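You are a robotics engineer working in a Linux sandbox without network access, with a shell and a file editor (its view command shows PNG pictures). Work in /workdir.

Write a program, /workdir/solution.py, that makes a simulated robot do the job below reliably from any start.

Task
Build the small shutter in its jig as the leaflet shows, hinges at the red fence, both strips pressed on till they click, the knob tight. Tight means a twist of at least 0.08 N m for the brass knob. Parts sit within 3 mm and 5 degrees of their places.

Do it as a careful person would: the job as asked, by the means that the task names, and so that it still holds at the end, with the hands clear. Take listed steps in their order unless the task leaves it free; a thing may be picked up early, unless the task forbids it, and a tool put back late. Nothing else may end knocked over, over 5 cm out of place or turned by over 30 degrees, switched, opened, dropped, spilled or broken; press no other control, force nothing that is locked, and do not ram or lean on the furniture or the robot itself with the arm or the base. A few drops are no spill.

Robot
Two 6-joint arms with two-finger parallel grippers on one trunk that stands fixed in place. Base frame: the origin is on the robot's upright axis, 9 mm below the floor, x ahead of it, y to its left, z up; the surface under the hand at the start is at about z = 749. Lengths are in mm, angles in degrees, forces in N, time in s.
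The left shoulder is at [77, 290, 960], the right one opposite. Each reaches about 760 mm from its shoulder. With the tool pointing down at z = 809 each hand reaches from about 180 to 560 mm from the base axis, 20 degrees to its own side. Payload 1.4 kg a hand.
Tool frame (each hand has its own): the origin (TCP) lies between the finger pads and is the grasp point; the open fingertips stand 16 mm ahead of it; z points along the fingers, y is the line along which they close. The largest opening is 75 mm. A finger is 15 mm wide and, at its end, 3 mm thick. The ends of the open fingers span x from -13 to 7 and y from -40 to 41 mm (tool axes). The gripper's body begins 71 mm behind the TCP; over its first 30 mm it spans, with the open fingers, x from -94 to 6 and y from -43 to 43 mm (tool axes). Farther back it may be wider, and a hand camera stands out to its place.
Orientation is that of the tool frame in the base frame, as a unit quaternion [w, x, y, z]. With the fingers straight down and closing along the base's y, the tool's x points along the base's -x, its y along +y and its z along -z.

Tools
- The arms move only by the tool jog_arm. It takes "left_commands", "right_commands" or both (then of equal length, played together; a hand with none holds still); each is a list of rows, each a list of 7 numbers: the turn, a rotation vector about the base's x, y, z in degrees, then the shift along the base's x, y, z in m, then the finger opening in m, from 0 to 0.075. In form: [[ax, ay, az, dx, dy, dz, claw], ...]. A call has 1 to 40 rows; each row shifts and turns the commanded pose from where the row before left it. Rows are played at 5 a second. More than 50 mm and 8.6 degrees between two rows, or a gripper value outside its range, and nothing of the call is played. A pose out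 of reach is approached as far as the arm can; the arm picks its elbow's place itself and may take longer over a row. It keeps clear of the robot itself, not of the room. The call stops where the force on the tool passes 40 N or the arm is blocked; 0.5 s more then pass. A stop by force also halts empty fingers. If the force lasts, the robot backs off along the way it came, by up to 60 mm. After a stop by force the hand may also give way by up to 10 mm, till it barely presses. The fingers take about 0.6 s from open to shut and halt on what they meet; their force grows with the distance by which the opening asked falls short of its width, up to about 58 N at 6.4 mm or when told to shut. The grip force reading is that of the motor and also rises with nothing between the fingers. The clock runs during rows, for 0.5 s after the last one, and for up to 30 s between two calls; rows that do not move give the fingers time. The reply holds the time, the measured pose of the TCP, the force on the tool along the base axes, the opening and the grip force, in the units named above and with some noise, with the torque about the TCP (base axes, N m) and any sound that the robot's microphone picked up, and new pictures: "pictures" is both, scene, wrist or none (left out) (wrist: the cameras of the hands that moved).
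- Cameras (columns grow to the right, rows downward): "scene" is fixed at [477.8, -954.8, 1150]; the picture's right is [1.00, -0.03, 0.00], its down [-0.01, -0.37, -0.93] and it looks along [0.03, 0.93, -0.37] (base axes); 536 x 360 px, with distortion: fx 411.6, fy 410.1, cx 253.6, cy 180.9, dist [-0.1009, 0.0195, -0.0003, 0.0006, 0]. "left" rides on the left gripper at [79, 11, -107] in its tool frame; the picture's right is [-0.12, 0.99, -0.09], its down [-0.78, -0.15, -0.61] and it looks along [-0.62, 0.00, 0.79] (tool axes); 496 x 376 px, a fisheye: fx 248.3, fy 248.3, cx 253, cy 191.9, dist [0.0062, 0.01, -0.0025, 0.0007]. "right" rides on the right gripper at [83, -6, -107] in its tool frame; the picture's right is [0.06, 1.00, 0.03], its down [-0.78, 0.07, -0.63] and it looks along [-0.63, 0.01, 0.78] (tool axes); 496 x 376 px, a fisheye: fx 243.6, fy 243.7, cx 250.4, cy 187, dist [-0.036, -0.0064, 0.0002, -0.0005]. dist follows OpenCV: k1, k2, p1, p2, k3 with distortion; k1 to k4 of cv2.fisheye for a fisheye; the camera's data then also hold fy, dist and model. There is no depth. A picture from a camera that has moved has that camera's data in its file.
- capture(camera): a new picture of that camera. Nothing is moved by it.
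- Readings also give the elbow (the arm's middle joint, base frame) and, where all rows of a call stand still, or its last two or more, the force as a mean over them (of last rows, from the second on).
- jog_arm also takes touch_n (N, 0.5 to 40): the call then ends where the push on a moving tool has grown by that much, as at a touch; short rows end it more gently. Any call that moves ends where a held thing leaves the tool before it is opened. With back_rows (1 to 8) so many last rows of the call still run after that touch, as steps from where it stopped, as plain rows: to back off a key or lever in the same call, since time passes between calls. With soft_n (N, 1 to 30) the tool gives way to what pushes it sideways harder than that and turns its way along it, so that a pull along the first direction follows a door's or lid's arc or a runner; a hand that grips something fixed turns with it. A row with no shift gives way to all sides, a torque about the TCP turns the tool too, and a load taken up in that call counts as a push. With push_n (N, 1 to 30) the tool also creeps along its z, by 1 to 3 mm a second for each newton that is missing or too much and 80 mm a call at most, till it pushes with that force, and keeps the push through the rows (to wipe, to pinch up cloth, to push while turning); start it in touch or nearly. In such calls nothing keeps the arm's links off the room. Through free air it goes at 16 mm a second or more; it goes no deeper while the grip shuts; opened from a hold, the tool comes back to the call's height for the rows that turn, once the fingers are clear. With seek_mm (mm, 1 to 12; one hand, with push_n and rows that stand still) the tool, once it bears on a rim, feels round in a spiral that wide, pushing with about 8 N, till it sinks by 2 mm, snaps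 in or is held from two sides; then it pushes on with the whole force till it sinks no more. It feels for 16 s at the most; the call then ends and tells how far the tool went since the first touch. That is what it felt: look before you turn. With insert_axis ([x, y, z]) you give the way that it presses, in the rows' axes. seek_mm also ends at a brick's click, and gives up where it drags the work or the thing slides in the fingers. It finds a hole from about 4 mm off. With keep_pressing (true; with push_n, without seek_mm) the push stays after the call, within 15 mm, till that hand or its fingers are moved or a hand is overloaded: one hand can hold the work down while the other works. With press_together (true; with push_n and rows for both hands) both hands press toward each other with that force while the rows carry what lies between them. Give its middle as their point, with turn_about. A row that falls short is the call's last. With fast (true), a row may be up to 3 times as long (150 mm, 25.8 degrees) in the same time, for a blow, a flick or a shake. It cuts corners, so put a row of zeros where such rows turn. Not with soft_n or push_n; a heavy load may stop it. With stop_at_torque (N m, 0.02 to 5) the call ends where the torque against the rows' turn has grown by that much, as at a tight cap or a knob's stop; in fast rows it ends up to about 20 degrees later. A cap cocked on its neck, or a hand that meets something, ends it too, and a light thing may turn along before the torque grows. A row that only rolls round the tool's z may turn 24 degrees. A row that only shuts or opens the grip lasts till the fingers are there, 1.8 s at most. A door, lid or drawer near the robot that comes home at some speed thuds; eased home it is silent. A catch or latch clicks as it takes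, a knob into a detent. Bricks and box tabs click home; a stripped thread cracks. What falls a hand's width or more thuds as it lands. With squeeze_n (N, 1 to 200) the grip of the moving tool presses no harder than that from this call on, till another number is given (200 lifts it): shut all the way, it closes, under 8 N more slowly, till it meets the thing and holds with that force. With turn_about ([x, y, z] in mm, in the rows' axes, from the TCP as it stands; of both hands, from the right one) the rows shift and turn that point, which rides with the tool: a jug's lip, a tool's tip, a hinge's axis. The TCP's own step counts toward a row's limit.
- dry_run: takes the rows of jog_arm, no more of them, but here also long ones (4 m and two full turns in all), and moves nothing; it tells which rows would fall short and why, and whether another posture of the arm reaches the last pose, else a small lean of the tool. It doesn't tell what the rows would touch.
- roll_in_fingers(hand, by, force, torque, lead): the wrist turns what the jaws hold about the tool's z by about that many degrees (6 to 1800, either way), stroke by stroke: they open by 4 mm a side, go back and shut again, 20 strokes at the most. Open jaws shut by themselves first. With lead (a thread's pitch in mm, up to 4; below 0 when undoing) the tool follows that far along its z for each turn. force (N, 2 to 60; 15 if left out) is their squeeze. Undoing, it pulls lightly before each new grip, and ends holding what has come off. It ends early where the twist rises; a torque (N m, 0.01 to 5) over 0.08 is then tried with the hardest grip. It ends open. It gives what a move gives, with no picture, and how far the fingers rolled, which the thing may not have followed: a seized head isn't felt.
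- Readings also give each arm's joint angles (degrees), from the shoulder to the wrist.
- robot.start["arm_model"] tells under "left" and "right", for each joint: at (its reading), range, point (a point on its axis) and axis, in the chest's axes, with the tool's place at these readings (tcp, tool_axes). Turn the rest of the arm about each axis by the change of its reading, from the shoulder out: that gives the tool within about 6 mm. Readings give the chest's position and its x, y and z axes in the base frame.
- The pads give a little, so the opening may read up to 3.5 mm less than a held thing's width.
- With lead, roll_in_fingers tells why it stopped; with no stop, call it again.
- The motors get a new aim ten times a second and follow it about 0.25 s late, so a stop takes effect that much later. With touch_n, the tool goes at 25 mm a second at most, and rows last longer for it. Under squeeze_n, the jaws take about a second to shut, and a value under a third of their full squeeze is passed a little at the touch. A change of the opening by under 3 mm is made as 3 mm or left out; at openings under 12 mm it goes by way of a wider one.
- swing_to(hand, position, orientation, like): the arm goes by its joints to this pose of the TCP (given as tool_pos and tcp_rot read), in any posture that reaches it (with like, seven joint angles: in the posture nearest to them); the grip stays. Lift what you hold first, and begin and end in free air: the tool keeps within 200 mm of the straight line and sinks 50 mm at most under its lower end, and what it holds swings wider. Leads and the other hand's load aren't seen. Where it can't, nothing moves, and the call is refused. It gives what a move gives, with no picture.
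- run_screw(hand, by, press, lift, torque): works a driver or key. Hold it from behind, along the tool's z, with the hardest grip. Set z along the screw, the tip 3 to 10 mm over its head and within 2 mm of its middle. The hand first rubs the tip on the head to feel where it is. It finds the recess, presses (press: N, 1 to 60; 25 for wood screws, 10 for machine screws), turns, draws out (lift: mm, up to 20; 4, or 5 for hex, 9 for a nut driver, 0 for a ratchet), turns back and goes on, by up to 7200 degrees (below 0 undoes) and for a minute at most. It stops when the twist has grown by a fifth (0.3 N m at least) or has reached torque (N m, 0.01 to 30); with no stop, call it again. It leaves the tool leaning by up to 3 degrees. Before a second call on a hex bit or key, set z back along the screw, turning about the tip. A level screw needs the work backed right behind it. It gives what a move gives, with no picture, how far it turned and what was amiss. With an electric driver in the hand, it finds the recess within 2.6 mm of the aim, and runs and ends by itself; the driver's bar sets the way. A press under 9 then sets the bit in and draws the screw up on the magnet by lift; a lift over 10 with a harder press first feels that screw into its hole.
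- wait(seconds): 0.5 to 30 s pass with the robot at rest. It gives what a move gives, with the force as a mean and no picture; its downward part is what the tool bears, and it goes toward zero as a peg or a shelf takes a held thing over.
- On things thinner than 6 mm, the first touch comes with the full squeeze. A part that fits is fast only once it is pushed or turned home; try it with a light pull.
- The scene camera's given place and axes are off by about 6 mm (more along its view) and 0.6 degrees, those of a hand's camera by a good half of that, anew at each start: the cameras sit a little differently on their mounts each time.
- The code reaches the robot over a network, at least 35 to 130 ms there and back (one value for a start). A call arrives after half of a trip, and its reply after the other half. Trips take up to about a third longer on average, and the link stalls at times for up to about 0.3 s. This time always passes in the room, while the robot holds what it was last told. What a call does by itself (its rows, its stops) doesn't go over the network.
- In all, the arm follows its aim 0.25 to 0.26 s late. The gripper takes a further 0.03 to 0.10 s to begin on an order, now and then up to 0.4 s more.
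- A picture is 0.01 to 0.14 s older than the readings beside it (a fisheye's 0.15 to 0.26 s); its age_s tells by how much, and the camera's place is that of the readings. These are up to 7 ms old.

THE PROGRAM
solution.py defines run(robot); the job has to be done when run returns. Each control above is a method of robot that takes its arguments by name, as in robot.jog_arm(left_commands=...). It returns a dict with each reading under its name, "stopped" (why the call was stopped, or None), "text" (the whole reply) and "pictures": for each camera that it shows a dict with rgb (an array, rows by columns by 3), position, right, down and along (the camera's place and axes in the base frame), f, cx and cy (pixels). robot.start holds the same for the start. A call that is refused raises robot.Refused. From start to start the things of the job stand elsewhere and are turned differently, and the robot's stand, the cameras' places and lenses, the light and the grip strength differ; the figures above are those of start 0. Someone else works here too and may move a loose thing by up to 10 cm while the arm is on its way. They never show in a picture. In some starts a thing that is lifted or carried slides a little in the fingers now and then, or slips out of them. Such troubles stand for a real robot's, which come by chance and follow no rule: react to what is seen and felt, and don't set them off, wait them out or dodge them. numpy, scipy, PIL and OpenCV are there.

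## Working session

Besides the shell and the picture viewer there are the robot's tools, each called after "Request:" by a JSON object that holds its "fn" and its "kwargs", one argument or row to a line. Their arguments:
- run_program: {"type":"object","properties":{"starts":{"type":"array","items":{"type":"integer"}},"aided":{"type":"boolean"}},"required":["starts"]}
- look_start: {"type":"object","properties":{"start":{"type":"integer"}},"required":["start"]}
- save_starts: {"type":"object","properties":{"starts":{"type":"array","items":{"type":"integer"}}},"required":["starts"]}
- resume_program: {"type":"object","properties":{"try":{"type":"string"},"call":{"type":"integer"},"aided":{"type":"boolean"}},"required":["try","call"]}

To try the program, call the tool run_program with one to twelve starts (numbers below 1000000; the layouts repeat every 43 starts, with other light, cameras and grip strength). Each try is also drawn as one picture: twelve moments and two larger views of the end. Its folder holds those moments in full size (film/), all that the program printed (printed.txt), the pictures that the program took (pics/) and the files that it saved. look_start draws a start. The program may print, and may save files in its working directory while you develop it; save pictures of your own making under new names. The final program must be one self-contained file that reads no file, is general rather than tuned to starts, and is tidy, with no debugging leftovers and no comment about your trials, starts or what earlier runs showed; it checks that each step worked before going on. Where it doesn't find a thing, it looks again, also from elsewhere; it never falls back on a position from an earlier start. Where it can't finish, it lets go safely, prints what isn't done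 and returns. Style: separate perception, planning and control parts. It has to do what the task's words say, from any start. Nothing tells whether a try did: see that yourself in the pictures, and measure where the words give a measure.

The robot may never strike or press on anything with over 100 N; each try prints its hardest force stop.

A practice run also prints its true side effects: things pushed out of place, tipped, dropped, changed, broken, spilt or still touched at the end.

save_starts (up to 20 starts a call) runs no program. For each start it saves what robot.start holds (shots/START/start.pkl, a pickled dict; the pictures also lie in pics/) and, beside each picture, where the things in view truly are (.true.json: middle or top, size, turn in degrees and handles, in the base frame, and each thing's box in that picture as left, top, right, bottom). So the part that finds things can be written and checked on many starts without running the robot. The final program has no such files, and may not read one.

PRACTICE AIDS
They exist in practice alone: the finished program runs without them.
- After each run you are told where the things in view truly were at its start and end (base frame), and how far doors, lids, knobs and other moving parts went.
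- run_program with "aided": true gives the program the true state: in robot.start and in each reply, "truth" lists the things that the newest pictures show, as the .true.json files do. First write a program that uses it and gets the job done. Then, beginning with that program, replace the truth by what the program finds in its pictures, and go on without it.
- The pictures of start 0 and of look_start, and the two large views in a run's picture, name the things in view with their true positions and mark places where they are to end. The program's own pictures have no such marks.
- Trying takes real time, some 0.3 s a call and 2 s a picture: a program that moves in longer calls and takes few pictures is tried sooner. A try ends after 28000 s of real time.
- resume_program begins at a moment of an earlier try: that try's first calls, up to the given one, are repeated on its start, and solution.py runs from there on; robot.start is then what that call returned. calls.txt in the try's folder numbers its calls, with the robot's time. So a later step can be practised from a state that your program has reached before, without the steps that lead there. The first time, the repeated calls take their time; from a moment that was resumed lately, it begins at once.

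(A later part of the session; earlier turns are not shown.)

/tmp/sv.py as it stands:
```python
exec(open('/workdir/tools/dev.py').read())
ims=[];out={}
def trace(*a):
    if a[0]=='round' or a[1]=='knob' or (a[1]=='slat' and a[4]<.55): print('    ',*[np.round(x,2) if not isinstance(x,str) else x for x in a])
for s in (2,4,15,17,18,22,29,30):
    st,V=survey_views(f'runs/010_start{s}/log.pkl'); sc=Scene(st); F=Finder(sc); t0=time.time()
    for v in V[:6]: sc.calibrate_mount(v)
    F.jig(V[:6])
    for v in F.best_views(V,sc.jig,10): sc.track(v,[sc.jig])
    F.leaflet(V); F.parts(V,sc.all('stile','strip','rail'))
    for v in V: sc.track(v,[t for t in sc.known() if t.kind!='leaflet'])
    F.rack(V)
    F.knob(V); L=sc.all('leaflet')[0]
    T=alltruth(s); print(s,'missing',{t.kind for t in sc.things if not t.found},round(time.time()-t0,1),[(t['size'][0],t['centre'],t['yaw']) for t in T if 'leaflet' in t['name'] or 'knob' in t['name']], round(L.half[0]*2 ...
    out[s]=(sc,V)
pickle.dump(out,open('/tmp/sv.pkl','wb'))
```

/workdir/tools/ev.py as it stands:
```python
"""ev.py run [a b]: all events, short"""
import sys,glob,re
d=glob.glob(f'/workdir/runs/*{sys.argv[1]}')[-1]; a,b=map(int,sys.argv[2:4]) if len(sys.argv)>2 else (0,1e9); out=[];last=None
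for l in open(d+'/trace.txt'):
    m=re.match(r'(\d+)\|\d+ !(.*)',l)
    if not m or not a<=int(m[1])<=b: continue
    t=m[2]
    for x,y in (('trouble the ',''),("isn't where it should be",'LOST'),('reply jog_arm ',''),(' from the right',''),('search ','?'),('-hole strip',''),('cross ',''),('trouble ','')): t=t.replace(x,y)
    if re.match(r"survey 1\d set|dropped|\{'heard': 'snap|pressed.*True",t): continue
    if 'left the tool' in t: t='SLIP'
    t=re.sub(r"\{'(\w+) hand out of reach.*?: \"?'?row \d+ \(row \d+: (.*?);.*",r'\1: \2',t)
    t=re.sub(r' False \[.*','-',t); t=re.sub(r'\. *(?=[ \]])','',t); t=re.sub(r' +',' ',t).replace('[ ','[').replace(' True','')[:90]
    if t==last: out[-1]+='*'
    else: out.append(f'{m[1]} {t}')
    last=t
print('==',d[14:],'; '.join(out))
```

Request:
{"fn": "run_program", "kwargs": {
  "starts": [28,29,30,31,32,33,34,35,36,37,38,39],
  "aided": true
}}

```text
start 28: the program ran to its end; ended at 1865 s after 823 calls; force stops 0; side effects: none; picture: runs/038_start28/film.png
truly, at the start (base frame, mm): hinged stile middle [539.0, -247.0, 751.0], turned 11.0 degrees; studded stile middle [574.0, -136.0, 756.0], turned 14.0 degrees; cross rail middle [556.0, 369.0, 741.0], turned 11.0 degrees; cross rail middle [786.0, 334.0, 741.0], turned -52.0 degrees; louver slat middle [378.0, 494.0, 753.0], turned -74.0 degrees; louver slat middle [386.0, 466.0, 753.0], turned -74.0 degrees; louver slat middle [395.0, 438.0, 753.0], turned -74.0 degrees; louver slat middle [403.0, 410.0, 753.0], turned -74.0 degrees; louver slat middle [406.0, 380.0, 753.0], turned -73.0 degrees; louver slat middle [420.0, 353.0, 753.0], turned -74.0 degrees; louver slat middle [428.0, 325.0, 753.0], turned -74.0 degrees; louver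 slat middle [436.0, 297.0, 753.0], turned -74.0 degrees; two-hole strip middle [632.0, -364.0, 750.0], turned 9.0 degrees; three-hole strip middle [629.0, -301.0, 750.0], turned 6.0 degrees; brass knob middle [658.0, -42.0, 746.0], turned -112.0 degrees; slat rack middle [407.0, 396.0, 742.0], turned -74.0 degrees
truly, at the end (base frame, mm): hinged stile middle [585.0, 72.0, 761.0], turned -86.0 degrees; studded stile middle [423.0, 60.0, 765.0], turned -86.0 degrees; cross rail middle [493.0, 202.0, 764.0], turned -86.0 degrees; cross rail middle [512.0, -69.0, 764.0], turned -86.0 degrees; louver slat middle [507.0, -2.0, 758.0], turned -86.0 degrees; louver slat middle [503.0, 53.0, 758.0], turned -86.0 degrees; louver slat middle [499.0, 107.0, 758.0], turned -86.0 degrees; louver slat middle [496.0, 162.0, 758.0], turned -86.0 degrees; louver slat middle [498.0, 135.0, 758.0], turned -86.0 degrees; louver slat middle [501.0, 80.0, 758.0], turned -86.0 degrees; louver slat middle [505.0, 25.0, 758.0], turned -86.0 degrees; louver slat middle [509.0, -30.0, 758.0], turned -86.0 degrees; two-hole strip middle [582.0, 72.0, 775.0], turned -86.0 degrees; three-hole strip middle [423.0, 60.0, 775.0], turned 94.0 degrees; brass knob middle [423.0, 60.0, 792.0], turned -128.0 degrees; slat rack middle [406.0, 398.0, 742.0], turned -74.0 degrees
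truly, parts that move: left front window handle turns from 0 (shut) to 90 (open) degrees: 0 at the start, 0 to 0 on the way, 0 at the end
The shutter is built.
calls 823 pics 228 cpu 104

start 29: the program ran to its end; ended at 1853 s after 803 calls; force stops 0; side effects: none; picture: runs/038_start29/film.png
truly, at the start (base frame, mm): hinged stile middle [419.0, -276.0, 767.0], turned -5.0 degrees; studded stile middle [436.0, -352.0, 772.0], turned -10.0 degrees; cross rail middle [649.0, 252.0, 756.0], turned -14.0 degrees; cross rail middle [758.0, 262.0, 756.0], turned 163.0 degrees; louver slat middle [498.0, 391.0, 769.0], turned -87.0 degrees; louver slat middle [500.0, 361.0, 769.0], turned -87.0 degrees; louver slat middle [501.0, 331.0, 769.0], turned -87.0 degrees; louver slat middle [503.0, 300.0, 769.0], turned -87.0 degrees; louver slat middle [504.0, 270.0, 769.0], turned -87.0 degrees; louver slat middle [487.0, 239.0, 769.0], turned -87.0 degrees; louver slat middle [507.0, 210.0, 769.0], turned -87.0 degrees; louver slat middle [508.0, 180.0, 769.0], turned -87.0 degrees; two-hole strip middle [452.0, -462.0, 765.0], turned 154.0 degrees; three-hole strip middle [411.0, -517.0, 765.0], turned 157.0 degrees; brass knob middle [661.0, -162.0, 762.0], turned 138.0 degrees; slat rack middle [503.0, 285.0, 757.0], turned -87.0 degrees
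truly, at the end (base frame, mm): hinged stile middle [562.0, -79.0, 776.0], turned -104.0 degrees; studded stile middle [401.0, -38.0, 781.0], turned -104.0 degrees; cross rail middle [512.0, 77.0, 780.0], turned -104.0 degrees; cross rail middle [446.0, -193.0, 780.0], turned 76.0 degrees; louver slat middle [503.0, 38.0, 774.0], turned -104.0 degrees; louver slat middle [483.0, -44.0, 774.0], turned -104.0 degrees; louver slat middle [496.0, 11.0, 774.0], turned -104.0 degrees; louver slat middle [489.0, -17.0, 774.0], turned -104.0 degrees; louver slat middle [476.0, -71.0, 774.0], turned -104.0 degrees; louver slat middle [456.0, -153.0, 774.0], turned -104.0 degrees; louver slat middle [469.0, -99.0, 774.0], turned -104.0 degrees; louver slat middle [462.0, -126.0, 774.0], turned -104.0 degrees; two-hole strip middle [559.0, -78.0, 791.0], turned -104.0 degrees; three-hole strip middle [401.0, -38.0, 791.0], turned -104.0 degrees; brass knob middle [401.0, -38.0, 808.0], turned 159.0 degrees; strip rest middle [431.0, -490.0, 755.0], turned -120.0 degrees
The shutter is built.
calls 803 pics 231 cpu 124

start 30: the program ran to its end; ended at 1436 s after 651 calls; force stops 0; side effects: none; picture: runs/038_start30/film.png
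truly, at the start (base frame, mm): hinged stile middle [433.0, -342.0, 766.0], turned -11.0 degrees; studded stile middle [433.0, -404.0, 771.0], turned -9.0 degrees; cross rail middle [578.0, 181.0, 755.0], turned -179.0 degrees; cross rail middle [635.0, -36.0, 755.0], turned 170.0 degrees; louver slat middle [408.0, 277.0, 768.0], turned -90.0 degrees; louver slat middle [413.0, 246.0, 768.0], turned -90.0 degrees; louver slat middle [413.0, 216.0, 768.0], turned -90.0 degrees; louver slat middle [413.0, 185.0, 768.0], turned -90.0 degrees; louver slat middle [412.0, 155.0, 768.0], turned -90.0 degrees; louver slat middle [412.0, 124.0, 768.0], turned -90.0 degrees; louver slat middle [422.0, 93.0, 768.0], turned -91.0 degrees; louver slat middle [412.0, 63.0, 768.0], turned -90.0 degrees; two-hole strip middle [453.0, -543.0, 765.0], turned 171.0 degrees; three-hole strip middle [457.0, -487.0, 765.0], turned -13.0 degrees; brass knob middle [569.0, -194.0, 761.0], turned 71.0 degrees; slat rack middle [412.0, 170.0, 756.0], turned -90.0 degrees
truly, at the end (base frame, mm): hinged stile middle [521.0, -158.0, 776.0], turned -97.0 degrees; studded stile middle [353.0, -136.0, 781.0], turned -98.0 degrees; cross rail middle [454.0, -7.0, 779.0], turned -98.0 degrees; cross rail middle [417.0, -286.0, 779.0], turned 82.0 degrees; louver slat middle [434.0, -161.0, 773.0], turned -98.0 degrees; louver slat middle [449.0, -47.0, 773.0], turned -98.0 degrees; louver slat middle [445.0, -75.0, 773.0], turned -98.0 degrees; louver slat middle [441.0, -104.0, 773.0], turned -98.0 degrees; louver slat middle [437.0, -132.0, 773.0], turned -98.0 degrees; louver slat middle [429.0, -189.0, 773.0], turned -98.0 degrees; louver slat middle [427.0, -217.0, 773.0], turned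 -98.0 degrees; louver slat middle [423.0, -246.0, 773.0], turned -98.0 degrees; two-hole strip middle [518.0, -157.0, 791.0], turned -97.0 degrees; three-hole strip middle [353.0, -136.0, 791.0], turned 83.0 degrees; brass knob middle [353.0, -136.0, 808.0], turned -174.0 degrees; strip rest middle [451.0, -515.0, 755.0], turned -95.0 degrees
The shutter is built.
calls 651 pics 193 cpu 107

start 31: the program ran to its end; ended at 1364 s after 622 calls; force stops 0; side effects: none; picture: runs/038_start31/film.png
truly, at the start (base frame, mm): hinged stile middle [388.0, -248.0, 762.0], turned -14.0 degrees; studded stile middle [347.0, -329.0, 767.0], turned -180.0 degrees; cross rail middle [435.0, 326.0, 752.0], turned 179.0 degrees; cross rail middle [584.0, 350.0, 752.0], turned -37.0 degrees; louver slat middle [329.0, 377.0, 764.0], turned -90.0 degrees; louver slat middle [329.0, 348.0, 764.0], turned -90.0 degrees; louver slat middle [329.0, 319.0, 764.0], turned -90.0 degrees; louver slat middle [329.0, 290.0, 764.0], turned -90.0 degrees; louver slat middle [329.0, 260.0, 764.0], turned -90.0 degrees; louver slat middle [330.0, 231.0, 764.0], turned -90.0 degrees; louver slat middle [330.0, 202.0, 764.0], turned -90.0 degrees; louver slat middle [330.0, 173.0, 764.0], turned -90.0 degrees; two-hole strip middle [366.0, -490.0, 762.0], turned 155.0 degrees; three-hole strip middle [391.0, -427.0, 762.0], turned 155.0 degrees; brass knob middle [552.0, -78.0, 758.0], turned -48.0 degrees; slat rack middle [329.0, 275.0, 753.0], turned -90.0 degrees
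truly, at the end (base frame, mm): hinged stile middle [461.0, -48.0, 772.0], turned -91.0 degrees; studded stile middle [300.0, -44.0, 777.0], turned -91.0 degrees; cross rail middle [382.0, 88.0, 775.0], turned 88.0 degrees; cross rail middle [376.0, -180.0, 775.0], turned -91.0 degrees; louver slat middle [378.0, -114.0, 769.0], turned -91.0 degrees; louver slat middle [380.0, -32.0, 769.0], turned -91.0 degrees; louver slat middle [381.0, 22.0, 769.0], turned -91.0 degrees; louver slat middle [382.0, 49.0, 769.0], turned -91.0 degrees; louver slat middle [381.0, -5.0, 769.0], turned -91.0 degrees; louver slat middle [379.0, -60.0, 769.0], turned -91.0 degrees; louver slat middle [379.0, -87.0, 769.0], turned -91.0 degrees; louver slat middle [377.0, -141.0, 769.0], turned 89.0 degrees; two-hole strip middle [458.0, -48.0, 786.0], turned -91.0 degrees; three-hole strip middle [300.0, -44.0, 786.0], turned -92.0 degrees; brass knob middle [300.0, -44.0, 802.0], turned 70.0 degrees; strip rest middle [382.0, -457.0, 752.0], turned -115.0 degrees
The shutter is built.
calls 622 pics 188 cpu 100

start 32: the program ran to its end; ended at 1518 s after 675 calls; force stops 0; side effects: none; picture: runs/038_start32/film.png
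truly, at the start (base frame, mm): hinged stile middle [485.0, -307.0, 750.0], turned -168.0 degrees; studded stile middle [456.0, -229.0, 755.0], turned -177.0 degrees; cross rail middle [502.0, 260.0, 741.0], turned -176.0 degrees; cross rail middle [579.0, 213.0, 741.0], turned 19.0 degrees; louver slat middle [386.0, 396.0, 752.0], turned -92.0 degrees; louver slat middle [364.0, 368.0, 752.0], turned -92.0 degrees; louver slat middle [363.0, 339.0, 752.0], turned -92.0 degrees; louver slat middle [362.0, 310.0, 752.0], turned -92.0 degrees; louver slat middle [361.0, 281.0, 752.0], turned -92.0 degrees; louver slat middle [361.0, 252.0, 752.0], turned -92.0 degrees; louver slat middle [360.0, 223.0, 752.0], turned -92.0 degrees; louver slat middle [359.0, 194.0, 752.0], turned -92.0 degrees; two-hole strip middle [611.0, -438.0, 749.0], turned -158.0 degrees; three-hole strip middle [608.0, -371.0, 749.0], turned -162.0 degrees; brass knob middle [706.0, -223.0, 746.0], turned -154.0 degrees; slat rack middle [362.0, 295.0, 741.0], turned -92.0 degrees
truly, at the end (base frame, mm): hinged stile middle [525.0, -18.0, 760.0], turned -84.0 degrees; studded stile middle [365.0, -33.0, 765.0], turned -84.0 degrees; cross rail middle [431.0, 108.0, 763.0], turned -85.0 degrees; cross rail middle [457.0, -158.0, 763.0], turned 95.0 degrees; louver slat middle [453.0, -120.0, 757.0], turned 95.0 degrees; louver slat middle [447.0, -66.0, 757.0], turned -85.0 degrees; louver slat middle [442.0, -11.0, 757.0], turned -85.0 degrees; louver slat middle [437.0, 43.0, 757.0], turned -85.0 degrees; louver slat middle [434.0, 70.0, 757.0], turned -85.0 degrees; louver slat middle [439.0, 16.0, 757.0], turned -85.0 degrees; louver slat middle [445.0, -38.0, 757.0], turned -85.0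 degrees; louver slat middle [450.0, -93.0, 757.0], turned -85.0 degrees; two-hole strip middle [522.0, -18.0, 774.0], turned -84.0 degrees; three-hole strip middle [365.0, -33.0, 774.0], turned -84.0 degrees; brass knob middle [365.0, -33.0, 790.0], turned -24.0 degrees; slat rack middle [362.0, 298.0, 741.0], turned -92.0 degrees
The shutter is built.
calls 675 pics 186 cpu 107

start 33: the program ran to its end; ended at 1509 s after 677 calls; force stops 0; side effects: none; picture: runs/038_start33/film.png
truly, at the start (base frame, mm): hinged stile middle [435.0, -421.0, 752.0], turned -11.0 degrees; studded stile middle [366.0, -516.0, 757.0], turned 1.0 degrees; cross rail middle [529.0, 129.0, 741.0], turned -3.0 degrees; cross rail middle [676.0, 52.0, 741.0], turned -92.0 degrees; louver slat middle [419.0, 265.0, 754.0], turned -100.0 degrees; louver slat middle [413.0, 235.0, 754.0], turned -100.0 degrees; louver slat middle [408.0, 204.0, 754.0], turned -100.0 degrees; louver slat middle [402.0, 174.0, 754.0], turned -100.0 degrees; louver slat middle [397.0, 144.0, 754.0], turned -100.0 degrees; louver slat middle [391.0, 113.0, 754.0], turned -100.0 degrees; louver slat middle [386.0, 83.0, 754.0], turned -100.0 degrees; louver slat middle [380.0, 53.0, 754.0], turned -100.0 degrees; two-hole strip middle [425.0, -600.0, 749.0], turned -5.0 degrees; three-hole strip middle [429.0, -658.0, 749.0], turned -2.0 degrees; brass knob middle [581.0, -330.0, 747.0], turned 80.0 degrees; slat rack middle [400.0, 159.0, 742.0], turned -100.0 degrees
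truly, at the end (base frame, mm): hinged stile middle [521.0, -217.0, 762.0], turned -99.0 degrees; studded stile middle [352.0, -190.0, 767.0], turned -99.0 degrees; cross rail middle [457.0, -63.0, 765.0], turned 81.0 degrees; cross rail middle [412.0, -344.0, 765.0], turned -99.0 degrees; louver slat middle [447.0, -132.0, 759.0], turned -99.0 degrees; louver slat middle [452.0, -103.0, 759.0], turned -99.0 degrees; louver slat middle [443.0, -160.0, 759.0], turned -99.0 degrees; louver slat middle [438.0, -189.0, 759.0], turned -99.0 degrees; louver slat middle [434.0, -217.0, 759.0], turned 81.0 degrees; louver slat middle [429.0, -246.0, 759.0], turned 81.0 degrees; louver slat middle [425.0, -274.0, 759.0], turned -99.0 degrees; louver slat middle [420.0, -303.0, 759.0], turned -99.0 degrees; two-hole strip middle [518.0, -216.0, 777.0], turned 81.0 degrees; three-hole strip middle [352.0, -190.0, 777.0], turned 81.0 degrees; brass knob middle [352.0, -190.0, 794.0], turned -127.0 degrees; strip rest middle [427.0, -628.0, 740.0], turned -93.0 degrees
Not done: studded stile.
calls 677 pics 199 cpu 85

start 34: the program ran to its end; ended at 2022 s after 891 calls; force stops 0; side effects: none; picture: runs/038_start34/film.png
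truly, at the start (base frame, mm): hinged stile middle [257.0, -439.0, 761.0], turned 168.0 degrees; studded stile middle [262.0, -380.0, 766.0], turned 166.0 degrees; cross rail middle [585.0, 64.0, 750.0], turned -5.0 degrees; cross rail middle [526.0, 240.0, 750.0], turned -8.0 degrees; louver slat middle [348.0, 305.0, 763.0], turned -83.0 degrees; louver slat middle [352.0, 275.0, 763.0], turned -83.0 degrees; louver slat middle [356.0, 246.0, 763.0], turned -83.0 degrees; louver slat middle [369.0, 217.0, 763.0], turned -83.0 degrees; louver slat middle [364.0, 186.0, 763.0], turned -83.0 degrees; louver slat middle [367.0, 156.0, 763.0], turned -83.0 degrees; louver slat middle [371.0, 126.0, 763.0], turned -83.0 degrees; louver slat middle [375.0, 97.0, 763.0], turned -83.0 degrees; two-hole strip middle [324.0, -533.0, 759.0], turned 1.0 degrees; three-hole strip middle [324.0, -601.0, 759.0], turned -173.0 degrees; brass knob middle [422.0, -357.0, 756.0], turned 99.0 degrees; slat rack middle [362.0, 201.0, 751.0], turned -83.0 degrees
truly, at the end (base frame, mm): hinged stile middle [408.0, -174.0, 770.0], turned -104.0 degrees; studded stile middle [248.0, -132.0, 775.0], turned -104.0 degrees; cross rail middle [292.0, -287.0, 774.0], turned 75.0 degrees; cross rail middle [361.0, -19.0, 774.0], turned -105.0 degrees; louver slat middle [351.0, -57.0, 768.0], turned -105.0 degrees; louver slat middle [344.0, -85.0, 768.0], turned -105.0 degrees; louver slat middle [323.0, -166.0, 768.0], turned -105.0 degrees; louver slat middle [302.0, -248.0, 768.0], turned -105.0 degrees; louver slat middle [316.0, -193.0, 768.0], turned -105.0 degrees; louver slat middle [337.0, -112.0, 768.0], turned -105.0 degrees; louver slat middle [330.0, -139.0, 768.0],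 turned -105.0 degrees; louver slat middle [309.0, -221.0, 768.0], turned -105.0 degrees; two-hole strip middle [405.0, -173.0, 785.0], turned 76.0 degrees; three-hole strip middle [324.0, -601.0, 759.0], turned -173.0 degrees; brass knob middle [422.0, -357.0, 756.0], turned 99.0 degrees; strip rest middle [324.0, -565.0, 749.0], turned -90.0 degrees
Giving up: too many tries at one step.
Not done: two-hole strip, three-hole strip, knob.
calls 891 pics 237 cpu 138

start 35: the program ran to its end; ended at 754 s after 354 calls; force stops 0; side effects: none; picture: runs/038_start35/film.png
truly, at the start (base frame, mm): hinged stile middle [577.0, -253.0, 762.0], turned 3.0 degrees; studded stile middle [547.0, -375.0, 767.0], turned 12.0 degrees; cross rail middle [694.0, 231.0, 752.0], turned -166.0 degrees; cross rail middle [648.0, 32.0, 752.0], turned -5.0 degrees; louver slat middle [454.0, 339.0, 764.0], turned -81.0 degrees; louver slat middle [459.0, 310.0, 764.0], turned -81.0 degrees; louver slat middle [464.0, 281.0, 764.0], turned -81.0 degrees; louver slat middle [469.0, 252.0, 764.0], turned -81.0 degrees; louver slat middle [473.0, 223.0, 764.0], turned -81.0 degrees; louver slat middle [478.0, 194.0, 764.0], turned -81.0 degrees; louver slat middle [483.0, 165.0, 764.0], turned -81.0 degrees; louver slat middle [488.0, 136.0, 764.0], turned -81.0 degrees; two-hole strip middle [590.0, -525.0, 761.0], turned -149.0 degrees; three-hole strip middle [559.0, -467.0, 761.0], turned 23.0 degrees; brass knob middle [689.0, -168.0, 758.0], turned -19.0 degrees; slat rack middle [471.0, 238.0, 753.0], turned -81.0 degrees
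truly, at the end (base frame, mm): hinged stile middle [669.0, -351.0, 762.0], turned -13.0 degrees; studded stile middle [437.0, -80.0, 777.0], turned -88.0 degrees; cross rail middle [694.0, 231.0, 752.0], turned -166.0 degrees; cross rail middle [648.0, 32.0, 752.0], turned -5.0 degrees; louver slat middle [454.0, 339.0, 764.0], turned -81.0 degrees; louver slat middle [459.0, 310.0, 764.0], turned -81.0 degrees; louver slat middle [464.0, 281.0, 764.0], turned -81.0 degrees; louver slat middle [469.0, 252.0, 764.0], turned -81.0 degrees; louver slat middle [473.0, 223.0, 764.0], turned -81.0 degrees; louver slat middle [478.0, 194.0, 764.0], turned -81.0 degrees; louver slat middle [483.0, 165.0, 764.0], turned -81.0 degrees; louver slat middle [488.0, 136.0, 764.0], turned -81.0 degrees; two-hole strip middle [590.0, -525.0, 761.0], turned -149.0 degrees; three-hole strip middle [559.0, -467.0, 761.0], turned 23.0 degrees; brass knob middle [441.0, -325.0, 758.0], turned -102.0 degrees; strip rest middle [573.0, -494.0, 751.0], turned -67.0 degrees
Giving up: too many tries at one step.
Not done: hinged stile, right cross rail, left cross rail, slat 1 from the right, slat 2 from the right, slat 3 from the right, slat 4 from the right, slat 5 from the right, slat 6 from the right, slat 7 from the right, slat 8 from the right, two-hole strip, three-hole strip, knob.
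calls 354 pics 73 cpu 50

start 36: the program ran to its end; ended at 1722 s after 747 calls; force stops 0; side effects: none; picture: runs/038_start36/film.png
truly, at the start (base frame, mm): hinged stile middle [489.0, -337.0, 765.0], turned -178.0 degrees; studded stile middle [491.0, -255.0, 770.0], turned -169.0 degrees; cross rail middle [596.0, 351.0, 755.0], turned -26.0 degrees; cross rail middle [709.0, 214.0, 755.0], turned -94.0 degrees; louver slat middle [458.0, 441.0, 768.0], turned -92.0 degrees; louver slat middle [457.0, 411.0, 768.0], turned -92.0 degrees; louver slat middle [456.0, 381.0, 768.0], turned -92.0 degrees; louver slat middle [455.0, 352.0, 768.0], turned -92.0 degrees; louver slat middle [454.0, 322.0, 768.0], turned -92.0 degrees; louver slat middle [453.0, 292.0, 768.0], turned -92.0 degrees; louver slat middle [453.0, 262.0, 768.0], turned -92.0 degrees; louver slat middle [452.0, 232.0, 768.0], turned -92.0 degrees; two-hole strip middle [502.0, -481.0, 763.0], turned 171.0 degrees; three-hole strip middle [492.0, -419.0, 763.0], turned 170.0 degrees; brass knob middle [636.0, -164.0, 761.0], turned -34.0 degrees; slat rack middle [455.0, 337.0, 756.0], turned -92.0 degrees
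truly, at the end (base frame, mm): hinged stile middle [594.0, -40.0, 775.0], turned -93.0 degrees; studded stile middle [429.0, -31.0, 780.0], turned -93.0 degrees; cross rail middle [518.0, 102.0, 778.0], turned -93.0 degrees; cross rail middle [501.0, -173.0, 778.0], turned -93.0 degrees; louver slat middle [507.0, -77.0, 773.0], turned -93.0 degrees; louver slat middle [508.0, -49.0, 773.0], turned -93.0 degrees; louver slat middle [510.0, -21.0, 773.0], turned -93.0 degrees; louver slat middle [512.0, 7.0, 773.0], turned -93.0 degrees; louver slat middle [513.0, 35.0, 773.0], turned -93.0 degrees; louver slat middle [515.0, 63.0, 773.0], turned -93.0 degrees; louver slat middle [505.0, -105.0, 773.0], turned -93.0 degrees; louver slat middle [503.0, -133.0, 773.0], turned -93.0 degrees; two-hole strip middle [590.0, -40.0, 790.0], turned -93.0 degrees; three-hole strip middle [429.0, -31.0, 790.0], turned -94.0 degrees; brass knob middle [429.0, -31.0, 807.0], turned 44.0 degrees; slat rack middle [455.0, 337.0, 756.0], turned -92.0 degrees
The shutter is built.
calls 747 pics 204 cpu 99

start 37: the program ran to its end; ended at 1422 s after 663 calls; force stops 0; side effects: none; picture: runs/038_start37/film.png
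truly, at the start (base frame, mm): hinged stile middle [487.0, -484.0, 760.0], turned -158.0 degrees; studded stile middle [446.0, -210.0, 765.0], turned 31.0 degrees; cross rail middle [467.0, 354.0, 750.0], turned 32.0 degrees; cross rail middle [529.0, 461.0, 750.0], turned 16.0 degrees; louver slat middle [252.0, 467.0, 762.0], turned -67.0 degrees; louver slat middle [263.0, 440.0, 762.0], turned -67.0 degrees; louver slat middle [275.0, 412.0, 762.0], turned -67.0 degrees; louver slat middle [286.0, 385.0, 762.0], turned -67.0 degrees; louver slat middle [298.0, 358.0, 762.0], turned -67.0 degrees; louver slat middle [310.0, 331.0, 762.0], turned -67.0 degrees; louver slat middle [321.0, 304.0, 762.0], turned -67.0 degrees; louver slat middle [338.0, 279.0, 762.0], turned -66.0 degrees; two-hole strip middle [482.0, -298.0, 759.0], turned 22.0 degrees; three-hole strip middle [495.0, -354.0, 759.0], turned -158.0 degrees; brass knob middle [566.0, -86.0, 755.0], turned 77.0 degrees; slat rack middle [292.0, 372.0, 751.0], turned -67.0 degrees
truly, at the end (base frame, mm): hinged stile middle [477.0, 48.0, 770.0], turned -80.0 degrees; studded stile middle [316.0, 21.0, 775.0], turned -80.0 degrees; cross rail middle [372.0, 169.0, 773.0], turned 100.0 degrees; cross rail middle [418.0, -100.0, 773.0], turned -80.0 degrees; louver slat middle [379.0, 130.0, 767.0], turned -80.0 degrees; louver slat middle [388.0, 75.0, 767.0], turned -80.0 degrees; louver slat middle [383.0, 103.0, 767.0], turned -80.0 degrees; louver slat middle [393.0, 48.0, 767.0], turned -80.0 degrees; louver slat middle [397.0, 21.0, 767.0], turned -80.0 degrees; louver slat middle [402.0, -6.0, 767.0], turned -80.0 degrees; louver slat middle [406.0, -34.0, 767.0], turned -80.0 degrees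; louver slat middle [411.0, -61.0, 767.0], turned -80.0 degrees; two-hole strip middle [474.0, 48.0, 784.0], turned 100.0 degrees; three-hole strip middle [316.0, 21.0, 784.0], turned -80.0 degrees; brass knob middle [316.0, 21.0, 801.0], turned 80.0 degrees; slat rack middle [292.0, 373.0, 751.0], turned -67.0 degrees
truly, parts that move: left front window handle turns from 0 (shut) to 90 (open) degrees: 0 at the start, 0 to 0 on the way, 0 at the end
The shutter is built.
calls 663 pics 186 cpu 82

start 38: the program ran to its end; ended at 425 s after 180 calls; force stops 0; side effects: none; picture: runs/038_start38/film.png
truly, at the start (base frame, mm): hinged stile middle [473.0, -184.0, 754.0], turned -179.0 degrees; studded stile middle [511.0, -267.0, 759.0], turned 11.0 degrees; cross rail middle [561.0, 457.0, 744.0], turned 94.0 degrees; cross rail middle [670.0, 337.0, 744.0], turned -61.0 degrees; louver slat middle [363.0, 492.0, 756.0], turned -101.0 degrees; louver slat middle [357.0, 463.0, 756.0], turned -101.0 degrees; louver slat middle [351.0, 434.0, 756.0], turned -101.0 degrees; louver slat middle [346.0, 405.0, 756.0], turned -101.0 degrees; louver slat middle [340.0, 376.0, 756.0], turned -101.0 degrees; louver slat middle [334.0, 346.0, 756.0], turned -101.0 degrees; louver slat middle [329.0, 317.0, 756.0], turned -101.0 degrees; louver slat middle [323.0, 288.0, 756.0], turned -101.0 degrees; two-hole strip middle [596.0, -324.0, 752.0], turned 17.0 degrees; three-hole strip middle [612.0, -383.0, 752.0], turned -168.0 degrees; brass knob middle [579.0, -127.0, 749.0], turned -75.0 degrees; slat rack middle [343.0, 390.0, 745.0], turned -101.0 degrees
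truly, at the end (base frame, mm): hinged stile middle [505.0, 23.0, 764.0], turned -84.0 degrees; studded stile middle [342.0, 6.0, 769.0], turned -84.0 degrees; cross rail middle [408.0, 151.0, 767.0], turned 96.0 degrees; cross rail middle [669.0, 283.0, 744.0], turned -60.0 degrees; louver slat middle [363.0, 492.0, 756.0], turned -101.0 degrees; louver slat middle [357.0, 463.0, 756.0], turned -101.0 degrees; louver slat middle [351.0, 434.0, 756.0], turned -101.0 degrees; louver slat middle [346.0, 405.0, 756.0], turned -101.0 degrees; louver slat middle [340.0, 376.0, 756.0], turned -101.0 degrees; louver slat middle [334.0, 346.0, 756.0], turned -101.0 degrees; louver slat middle [329.0, 317.0, 756.0], turned -101.0 degrees; louver slat middle [323.0, 288.0, 756.0], turned -101.0 degrees; two-hole strip middle [596.0, -324.0, 752.0], turned 17.0 degrees; three-hole strip middle [612.0, -383.0, 752.0], turned -168.0 degrees; brass knob middle [579.0, -127.0, 749.0], turned -75.0 degrees; slat rack middle [343.0, 390.0, 745.0], turned -101.0 degrees
Giving up: too many tries at one step.
Not done: right cross rail, slat 1 from the right, slat 2 from the right, slat 3 from the right, slat 4 from the right, slat 5 from the right, slat 6 from the right, slat 7 from the right, slat 8 from the right, two-hole strip, three-hole strip, knob.
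calls 180 pics 66 cpu 754

start 39: the program ran to its end; ended at 343 s after 142 calls; force stops 0; side effects: none; picture: runs/038_start39/film.png
truly, at the start (base frame, mm): hinged stile middle [584.0, -182.0, 756.0], turned -156.0 degrees; studded stile middle [509.0, -271.0, 761.0], turned 20.0 degrees; cross rail middle [454.0, 368.0, 745.0], turned 0.0 degrees; cross rail middle [738.0, 302.0, 745.0], turned -41.0 degrees; louver slat middle [244.0, 417.0, 758.0], turned -63.0 degrees; louver slat middle [258.0, 389.0, 758.0], turned -63.0 degrees; louver slat middle [271.0, 362.0, 758.0], turned -63.0 degrees; louver slat middle [285.0, 335.0, 758.0], turned -63.0 degrees; louver slat middle [299.0, 307.0, 758.0], turned -63.0 degrees; louver slat middle [313.0, 280.0, 758.0], turned -63.0 degrees; louver slat middle [327.0, 252.0, 758.0], turned -63.0 degrees; louver slat middle [340.0, 225.0, 758.0], turned -63.0 degrees; two-hole strip middle [529.0, -372.0, 754.0], turned 10.0 degrees; three-hole strip middle [548.0, -439.0, 754.0], turned 1.0 degrees; brass knob middle [624.0, -74.0, 751.0], turned -95.0 degrees; slat rack middle [292.0, 321.0, 746.0], turned -63.0 degrees
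truly, at the end (base frame, mm): hinged stile middle [523.0, 5.0, 765.0], turned -75.0 degrees; studded stile middle [359.0, -38.0, 771.0], turned -75.0 degrees; cross rail middle [404.0, 119.0, 769.0], turned -75.0 degrees; cross rail middle [738.0, 302.0, 745.0], turned -41.0 degrees; louver slat middle [244.0, 417.0, 758.0], turned -63.0 degrees; louver slat middle [258.0, 389.0, 758.0], turned -63.0 degrees; louver slat middle [271.0, 362.0, 758.0], turned -63.0 degrees; louver slat middle [285.0, 335.0, 758.0], turned -63.0 degrees; louver slat middle [299.0, 307.0, 758.0], turned -63.0 degrees; louver slat middle [313.0, 280.0, 758.0], turned -63.0 degrees; louver slat middle [327.0, 252.0, 758.0], turned -63.0 degrees; louver slat middle [340.0, 225.0, 758.0], turned -63.0 degrees; two-hole strip middle [529.0, -372.0, 754.0], turned 10.0 degrees; three-hole strip middle [548.0, -439.0, 754.0], turned 1.0 degrees; brass knob middle [385.0, 193.0, 751.0], turned -66.0 degrees; slat rack middle [292.0, 321.0, 746.0], turned -63.0 degrees
Giving up: too many tries at one step.
Not done: right cross rail, slat 1 from the right, slat 2 from the right, slat 3 from the right, slat 4 from the right, slat 5 from the right, slat 6 from the right, slat 7 from the right, slat 8 from the right, two-hole strip, three-hole strip, knob.
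calls 142 pics 51 cpu 175
```

```bash
cd /workdir; for s in 28 29 30 31 32 33 34 35 36 37 38 39; do python3 tools/ev.py 038_start$s | cut -c1-1100; done; cat /tmp/sv.txt | cut -c1-190
```

```text
== 038_start28 194 rail is out of reach*; 202 dragged [-19.13 44.97 -0] [-18.64 47.12 2.25] [1.6, 0.4, 2.3]; 211 ?rail 4 [767 381 742] [0 -0 1]; 217 ?rail 7 [767 381 742] [0 -0 1]; 329 slat 2 didn't go in; 613 two didn't go in; 814 tightened left 32 9 0.03 44 0.24
== 038_start29 190 dragged [-84.77 19.13 -0] [-84.25 16.45 1.04] [0.2, 0.2, 3.1]; 199 ?rail 4 [668 293 758] [0 0.01 1]; 205 ?rail 7 [668 292 758] [-0 0.01 1]; 219 gap 0.00 31.55; 219 rail LOST; 229 ?rail 4 [689 288 758] [-0 0 1]; 235 ?rail 7 [688 289 758] [-0 0 1]; 245 dragged [-45.52 12.63 -0] [-45.35 9.96 -0.3 ] [4.7, -0.3, 2.0]; 254 ?rail 4 [649 303 758] [0 0.02 1]; 261 ?rail 7 [649 303 758] [0 0 1]; 621 gap 0.00 26.63; 621 knob LOST; 630 ?knob 4 [563 -378 764] [-0 0 1]; 636 ?knob 7 [563 -377 764] [-0 -0 1]; 781 SLIP; 794 tightened left 31 9 0.03 32 0.17
== 038_start30 85 studded stile didn't go in; 642 tightened right 32 9 0.03 32 0.19
== 038_start31 613 tightened right 32 7 0.04 32 0.17
== 038_start32 666 tightened left 32 11 0.04 44 0.26
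== 038_start33 499 knob LOST; 507 ?knob 4 [621 -267 746] [-0 -0 1]; 513 ?knob 7 [621 -267 746] [0 -0 1]; 668 tightened right 31 8 0.05 32 0.16
== 038_start34 343 slat 5 didn't go in*; 384 out of reach of the left arm; 387 slat LOST; 395 ?slat 4 [318 -141 771] [-0 0.51 0.86]; 401 ?slat 7 [319 -141 771] [0 0.51 0.86]; 489 SLIP; 489 gap 0.00 30.97; 489 two LOST; 498 ?two 4 [393 -178 787] [-0.01 -0 1]; 505 ?two 7 [394 -181 788] [-0 0.03 1]; 514 SLIP; 514 gap 0.00 30.97; 514 two LOST; 523 ?two 4 [316 -536 762] [0 0.17 0.99]; 529 ?two 7 [316 -537 762] [0 -0.07 1]; 538 SLIP; 538 right arm was stopped on its way; 547 ?two 4 [303 -476 749] [-0 0 1]; 553 ?two 7 [302 -476 749] [-0 -0 1]; 597 pressed two 38 False; 598 two didn't click; 610 pressed two 38 False; 611 two didn't click; 623 pressed two 38 False; 624 two didn't click; 636 pressed two 38 False; 637 two didn't click; 649 pressed two 38 False; 650 two didn't click; 662 pressed two 38 False; 663 two didn't click; 675 pressed two 38 False; 676 two didn't click; 688 pressed two 38 False; 689 two didn't click; 701 pressed two 38 False; 702 two didn't click; 715 pressed two 38 False; 716 two didn't click; 728 pressed two 38 False; 729 two didn't click; 741 pressed two 38 False; 742
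== 038_start35 
== 038_start36 298 slat 3 didn't go in; 523 two didn't go in; 738 tightened right 31 11 0.04 32 0.17
== 038_start37 654 tightened right 32 9 0.04 32 0.19
== 038_start38 53 hinged stile didn't go in; 159 rail LOST; 168 ?rail 4 [674 267 747] [-0 0 -1]; 174 ?rail 7 [674 266 746] [-0 -0 1]; 174 rail is out of reach***************************
== 038_start39 136 rail is out of reach*****************************
Traceback (most recent call last):
  File "/workdir/tools/sv.py", line 35, in <module>
    t0=time.process_time(); R,sc,s,last=replay(name); t1=time.process_time()-t0
                                        ~~~~~~^^^^^^
  File "/workdir/tools/sv.py", line 6, in replay
    R=Run(name); last=max(int(l.split('|')[0]) for l in open(R.dir+'/trace.txt') if '!survey' in l); V=R.views(1,last); sc=Scene(R.start)
  File "<string>", line 51, in __init__
EOFError: Ran out of input
```

```bash
cd /workdir && (nice python3 tools/sv.py $(ls runs | grep -E '^03[68]_') > /tmp/sv.txt 2>&1 &); grep -E "move |set down" runs/038_start35/trace.txt | cut -c1-120 | head -24; echo; grep inspected runs/038_*/trace.txt | cut -c10-; echo;  awk -F'|' '$1>=478 && $1<=600' runs/038_start34/trace.txt | grep -v "guess\|fixed\|settle\|moves" | cut -c1-150
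```

```text
28|47 move knob 8.46 False right right False False
39|94 move knob 5.13 True right right False False
43|107 set down [-0.16 -2.74  0.34 -0.4  -0.15  0.  ]
45|110 move studded stile 7.88 False right right False False
53|130 move studded stile 7.02 True right right False False
58|142 set down [-0.1  -0.73 -0.06 -0.19 -0.07  0.09]
60|146 move studded stile 3.71 False left left False True
69|172 move studded stile 0.67 True left left False True
90|200 move hinged stile 65.15 False right right False False
100|227 move hinged stile 59.92 True right right False False
106|244 set down [-0.49 -0.09 -0.75 -0.01 -0.2  -0.04]
108|248 move hinged stile 62.00 False right right False False
119|270 move hinged stile 59.92 True right right False False
125|282 set down [-1.86 -0.51 -0.06 -0.13  0.26 -0.16]
127|286 move hinged stile 62.00 False right right False False
136|304 move hinged stile 59.92 True right right False False
143|318 set down [-0.27 -1.81 -0.85 -0.04  0.04 -0.13]
145|321 move hinged stile 62.00 False right right False False
157|347 move hinged stile 59.92 True right right False False
164|361 set down [ 0.14 -0.92  1.09 -0.09 -0.19 -0.24]
166|365 move hinged stile 62.00 False right right False False
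177|388 move hinged stile 59.92 True right right False False
183|400 set down [ 0.06  0.31  0.21 -0.01  0.08 -0.11]
185|403 move hinged stile 62.00 False right right False False

start28/trace.txt:823|1865 inspected 46/71 25/48 82/96 90/118 31/32 12/13 16/33 27/28 21/22 26/27 33/35 55/61 267/309 238/270 42/49
start29/trace.txt:803|1853 inspected 51/77 2/8 93/104 101/119 36/37 32/34 31/33 28/29 39/41 55/57 51/52 25/26 226/236 240/269 44/50
start30/trace.txt:651|1436 inspected 53/65 53/84 42/58 99/129 23/24 27/29 33/34 17/18 19/20 27/28 18/19 17/18 210/224 208/241 37/46
start31/trace.txt:622|1364 inspected 42/49 19/31 66/69 110/123 21/24 25/27 34/35 37/38 44/46 54/56 34/36 51/53 204/257 227/260 40/43
start32/trace.txt:675|1518 inspected 111/126 51/59 92/99 120/127 31/35 32/34 39/41 45/46 45/46 16/18 16/17 7/8 251/279 259/274 42/50
start33/trace.txt:677|1509 inspected 41/55 3/32 50/65 59/87 28/30 35/37 34/35 17/18 17/18 17/18 16/17 15/16 191/221 201/226 39/44
start34/trace.txt:891|2022 inspected 36/51 260/330 123/133 129/144 29/30 36/38 43/45 25/29 19/22 39/40 41/46 29/35 223/263
start35/trace.txt:354|754 inspected 394/448
start36/trace.txt:747|1722 inspected 35/46 31/56 54/77 115/146 31/39 34/39 27/28 21/22 33/34 16/17 16/17 17/20 210/252 192/235 46/49
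start37/trace.txt:663|1422 inspected 45/69 32/33 29/36 113/127 25/27 31/33 23/25 16/17 16/17 17/18 1/2 0/0 187/214 223/247 33/41
start38/trace.txt:180|425 inspected 404/555 383/423 182/202
start39/trace.txt:142|343 inspected 364/487 319/384 161/188

480|1058 sight two-hole strip [61. 61. 18. 18.] [-0.12 -0.16 -0.01  0.    0.    0.01]
480|1058 sight two-hole strip [61. 61. 18. 18.] [-0.22 -0.18 -0.01 -0.    0.   -0.  ]
483|1065 sight two-hole strip [54. 54.  0.  0.] [-0.    0.33 -0.01 -0.   -0.01  0.08]
483|1065 sight two-hole strip [54. 54.  0.  0.] [-0.    0.39 -0.02 -0.   -0.01  0.09]
487|1076 down 1.23 [-0.55  0.03 -1.23  0.1  -0.17 -0.08]
488|1077 gripped 29.80 30.97 [-1.79 -1.14 -1.53  0.27 -0.38 -0.05]
489|1078 !reply jog_arm {'stopped': 'stopped in row 7 (right hand): the held thing left the tool; the commanded pose is now the measured one', 'stoppe
489|1078 stopped right stopped in row 7 (right hand): the held thing left the tool; the commanded pose is now the measured one {}
489|1078 !gap 0.00 30.97
489|1078 !trouble the two-hole strip isn't where it should be
498|1095 !search two-hole strip 4 True [ 393. -178.  787.] [-0.01 -0.    1.  ]
505|1115 !search two-hole strip 7 True [ 394. -181.  788.] [-0.    0.03  1.  ]
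505|1115 move two-hole strip 1.95 False right right False True
507|1128 sight two-hole strip [69. 60. 18. 17.] [ 1.15 -0.38 -0.21  0.08 -0.05  0.15]
507|1128 sight two-hole strip [69. 60. 18. 17.] [ 1.92 -0.49 -0.12  0.05 -0.    0.15]
509|1131 sight two-hole strip [55. 51.  0.  0.] [-0.2   0.32 -0.39  0.17  0.04 -0.15]
509|1131 sight two-hole strip [55. 51.  0.  0.] [-0.15  0.34 -0.43  0.17  0.04 -0.16]
512|1139 down -0.08 [-0.45  0.2   0.08  0.12 -0.03 -0.09]
513|1141 gripped 30.10 30.97 [-0.16  0.69 -0.32  0.06  0.12 -0.14]
514|1143 !reply jog_arm {'stopped': 'stopped in row 4 (right hand): the held thing left the tool; the commanded pose is now the measured one', 'stoppe
514|1143 stopped right stopped in row 4 (right hand): the held thing left the tool; the commanded pose is now the measured one {}
514|1143 !gap 0.00 30.97
514|1143 !trouble the two-hole strip isn't where it should be
523|1157 !search two-hole strip 4 True [ 316. -536.  762.] [0.   0.17 0.99]
529|1175 !search two-hole strip 7 True [ 316. -537.  762.] [ 0.   -0.07  1.  ]
529|1175 move two-hole strip 2.02 False right right False True
531|1186 sight two-hole strip [75. 75. 18. 18.] [ 0.53  0.   -0.01  0.3  -0.04  0.07]
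531|1186 sight two-hole strip [75. 75. 18. 18.] [ 1.18 -0.   -0.1   0.32 -0.    0.09]
533|1190 sight two-hole strip [55. 54.  0.  0.] [-0.03 -0.59 -0.13 -0.04 -0.05 -0.15]
533|1190 sight two-hole strip [55. 54.  0.  0.] [-0.01 -0.68 -0.14 -0.03 -0.04 -0.17]
535|1196 down 0.09 [-0.37 -0.19 -0.09  0.27 -0.25 -0.23]
536|1198 gripped 30.10 30.97 [-0.2  -0.16 -0.01  0.27 -0.23 -0.11]
537|1200 move two-hole strip 1.62 True right right False True
538|1202 !reply jog_arm {'stopped': 'stopped in row 5 (right hand): the held thing left the tool; the commanded pose is now the measured one', 'stoppe
538|1202 stopped right stopped in row 5 (right hand): the held thing left the tool; the commanded pose is now the measured one {}
538|1202 !trouble the right arm was stopped on its way
547|1215 !search two-hole strip 4 True [ 303. -476.  749.] [-0.  0.  1.]
553|1232 !search two-hole strip 7 True [ 302. -476.  749.] [-0. -0.  1.]
553|1232 move two-hole strip 3.03 False right right False True
555|1244 sight two-hole strip [67. 67. 18. 18.] [ 0.4  -0.07  0.    0.   -0.    0.02]
555|1244 sight two-hole strip [67. 67. 18. 18.] [ 0.54 -0.07 -0.    0.    0.    0.03]
557|1248 sight two-hole strip [49. 48.  0.  0.] [ 0.   -0.13 -0.   -0.   -0.    0.01]
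557|1248 sight two-hole strip [49. 49.  0.  0.] [-0.   -0.12  0.    0.   -0.   -0.  ]
559|1253 down 1.19 [-0.56 -0.35 -1.32  0.25  0.12 -0.18]
560|1254 gripped 29.90 30.98 [-0.55 -0.34 -1.4   0.26  0.11 -0.07]
561|1257 move two-hole strip 0.76 True right right False True
565|1264 sight two-hole strip [120. 107.  38.  31.] [-0.68 -0.18 -0.13 -0.11  0.04 -0.19]
565|1264 sight two-hole strip [120. 108.  38.  34.] [-1.79 -0.2  -0.1  -0.27 -0.04 -0.22]
570|1273 sight two-hole strip [108.  78.  37.  34.] [-0.1  -0.02 -0.19  0.24 -0.08  0.02]
570|1273 sight two-hole strip [108.  78.  37.  35.] [-0.56 -0.03 -0.6   0.18 -0.23  0.01]
570|1273 lined 0.43 [ 0.34 -0.09 -1.29  0.34 -0.06 -0.99] [0.52 0.23 0.43 0.84 0.14 0.09]
575|1296 felt 88.00 5.12 [-3.25  1.74 -6.24] [-0.28 -2.42 -5.09] [-1.85  0.81 -6.05]
576|1298 inserted [-0.22 -0.41  0.65 -0.22 -0.47  0.12]
576|1298 inserted [-0.22 -0.41  0.65 -0.22 -0.47  0.12]
578|1298 sight two-hole strip [102.  84.  36.  26.] [ 0.13 -0.    0.08 -0.08 -0.09  0.01]
578|1298 sight two-hole strip [102.  84.  36.  27.] [ 0.53  0.    0.21 -0.01 -0.18  0.01]
578|1298 in two-hole strip right [-0.8 -0.6  0.8 -0.8 -0.1  0.3]
578|1298 inserted [-0.75 -0.57  0.81 -0.75 -0.12  0.3 ]
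583|1303 sight two-hole strip [163. 160.  55.  48.] [ 0.06 -0.2  -0.01 -0.01 -0.02  0.05]
583|1303 sight two-hole strip [184. 162.  54.  47.] [ 0.72 -0.04 -1.05 -2.32 -0.16 -0.  ]
583|1303 sits two-hole strip [163. 160.  55.  48.] [ 0.1 -0.3 -0.1  0.1 -0.1  0. ]
590|1323 pushed [  0   0 -14] [ 1.1 -1.2 11. ] [-0.14  0.4   0.38  0.29  0.67 -0.1 ]
592|1327 pushed [  0   0 -22] [ 2.2 -0.4 18. ] [ 0.1   0.39  0.33 -0.01  0.29 -0.1 ]
594|1333 pushed [  0   0 -30] [ 0.9 -0.2 24.3] [ 0.05  0.53  0.69 -0.32  0.48 -0.1 ]
596|1339 pushed [  0   0 -38] [-0.5  0.8 30. ] [ 0.12  1.13  0.94 -0.62  0.58  0.  ]
597|1341 !pressed two-hole strip 38 False
598|1343 !trouble the two-hole strip didn't click
```

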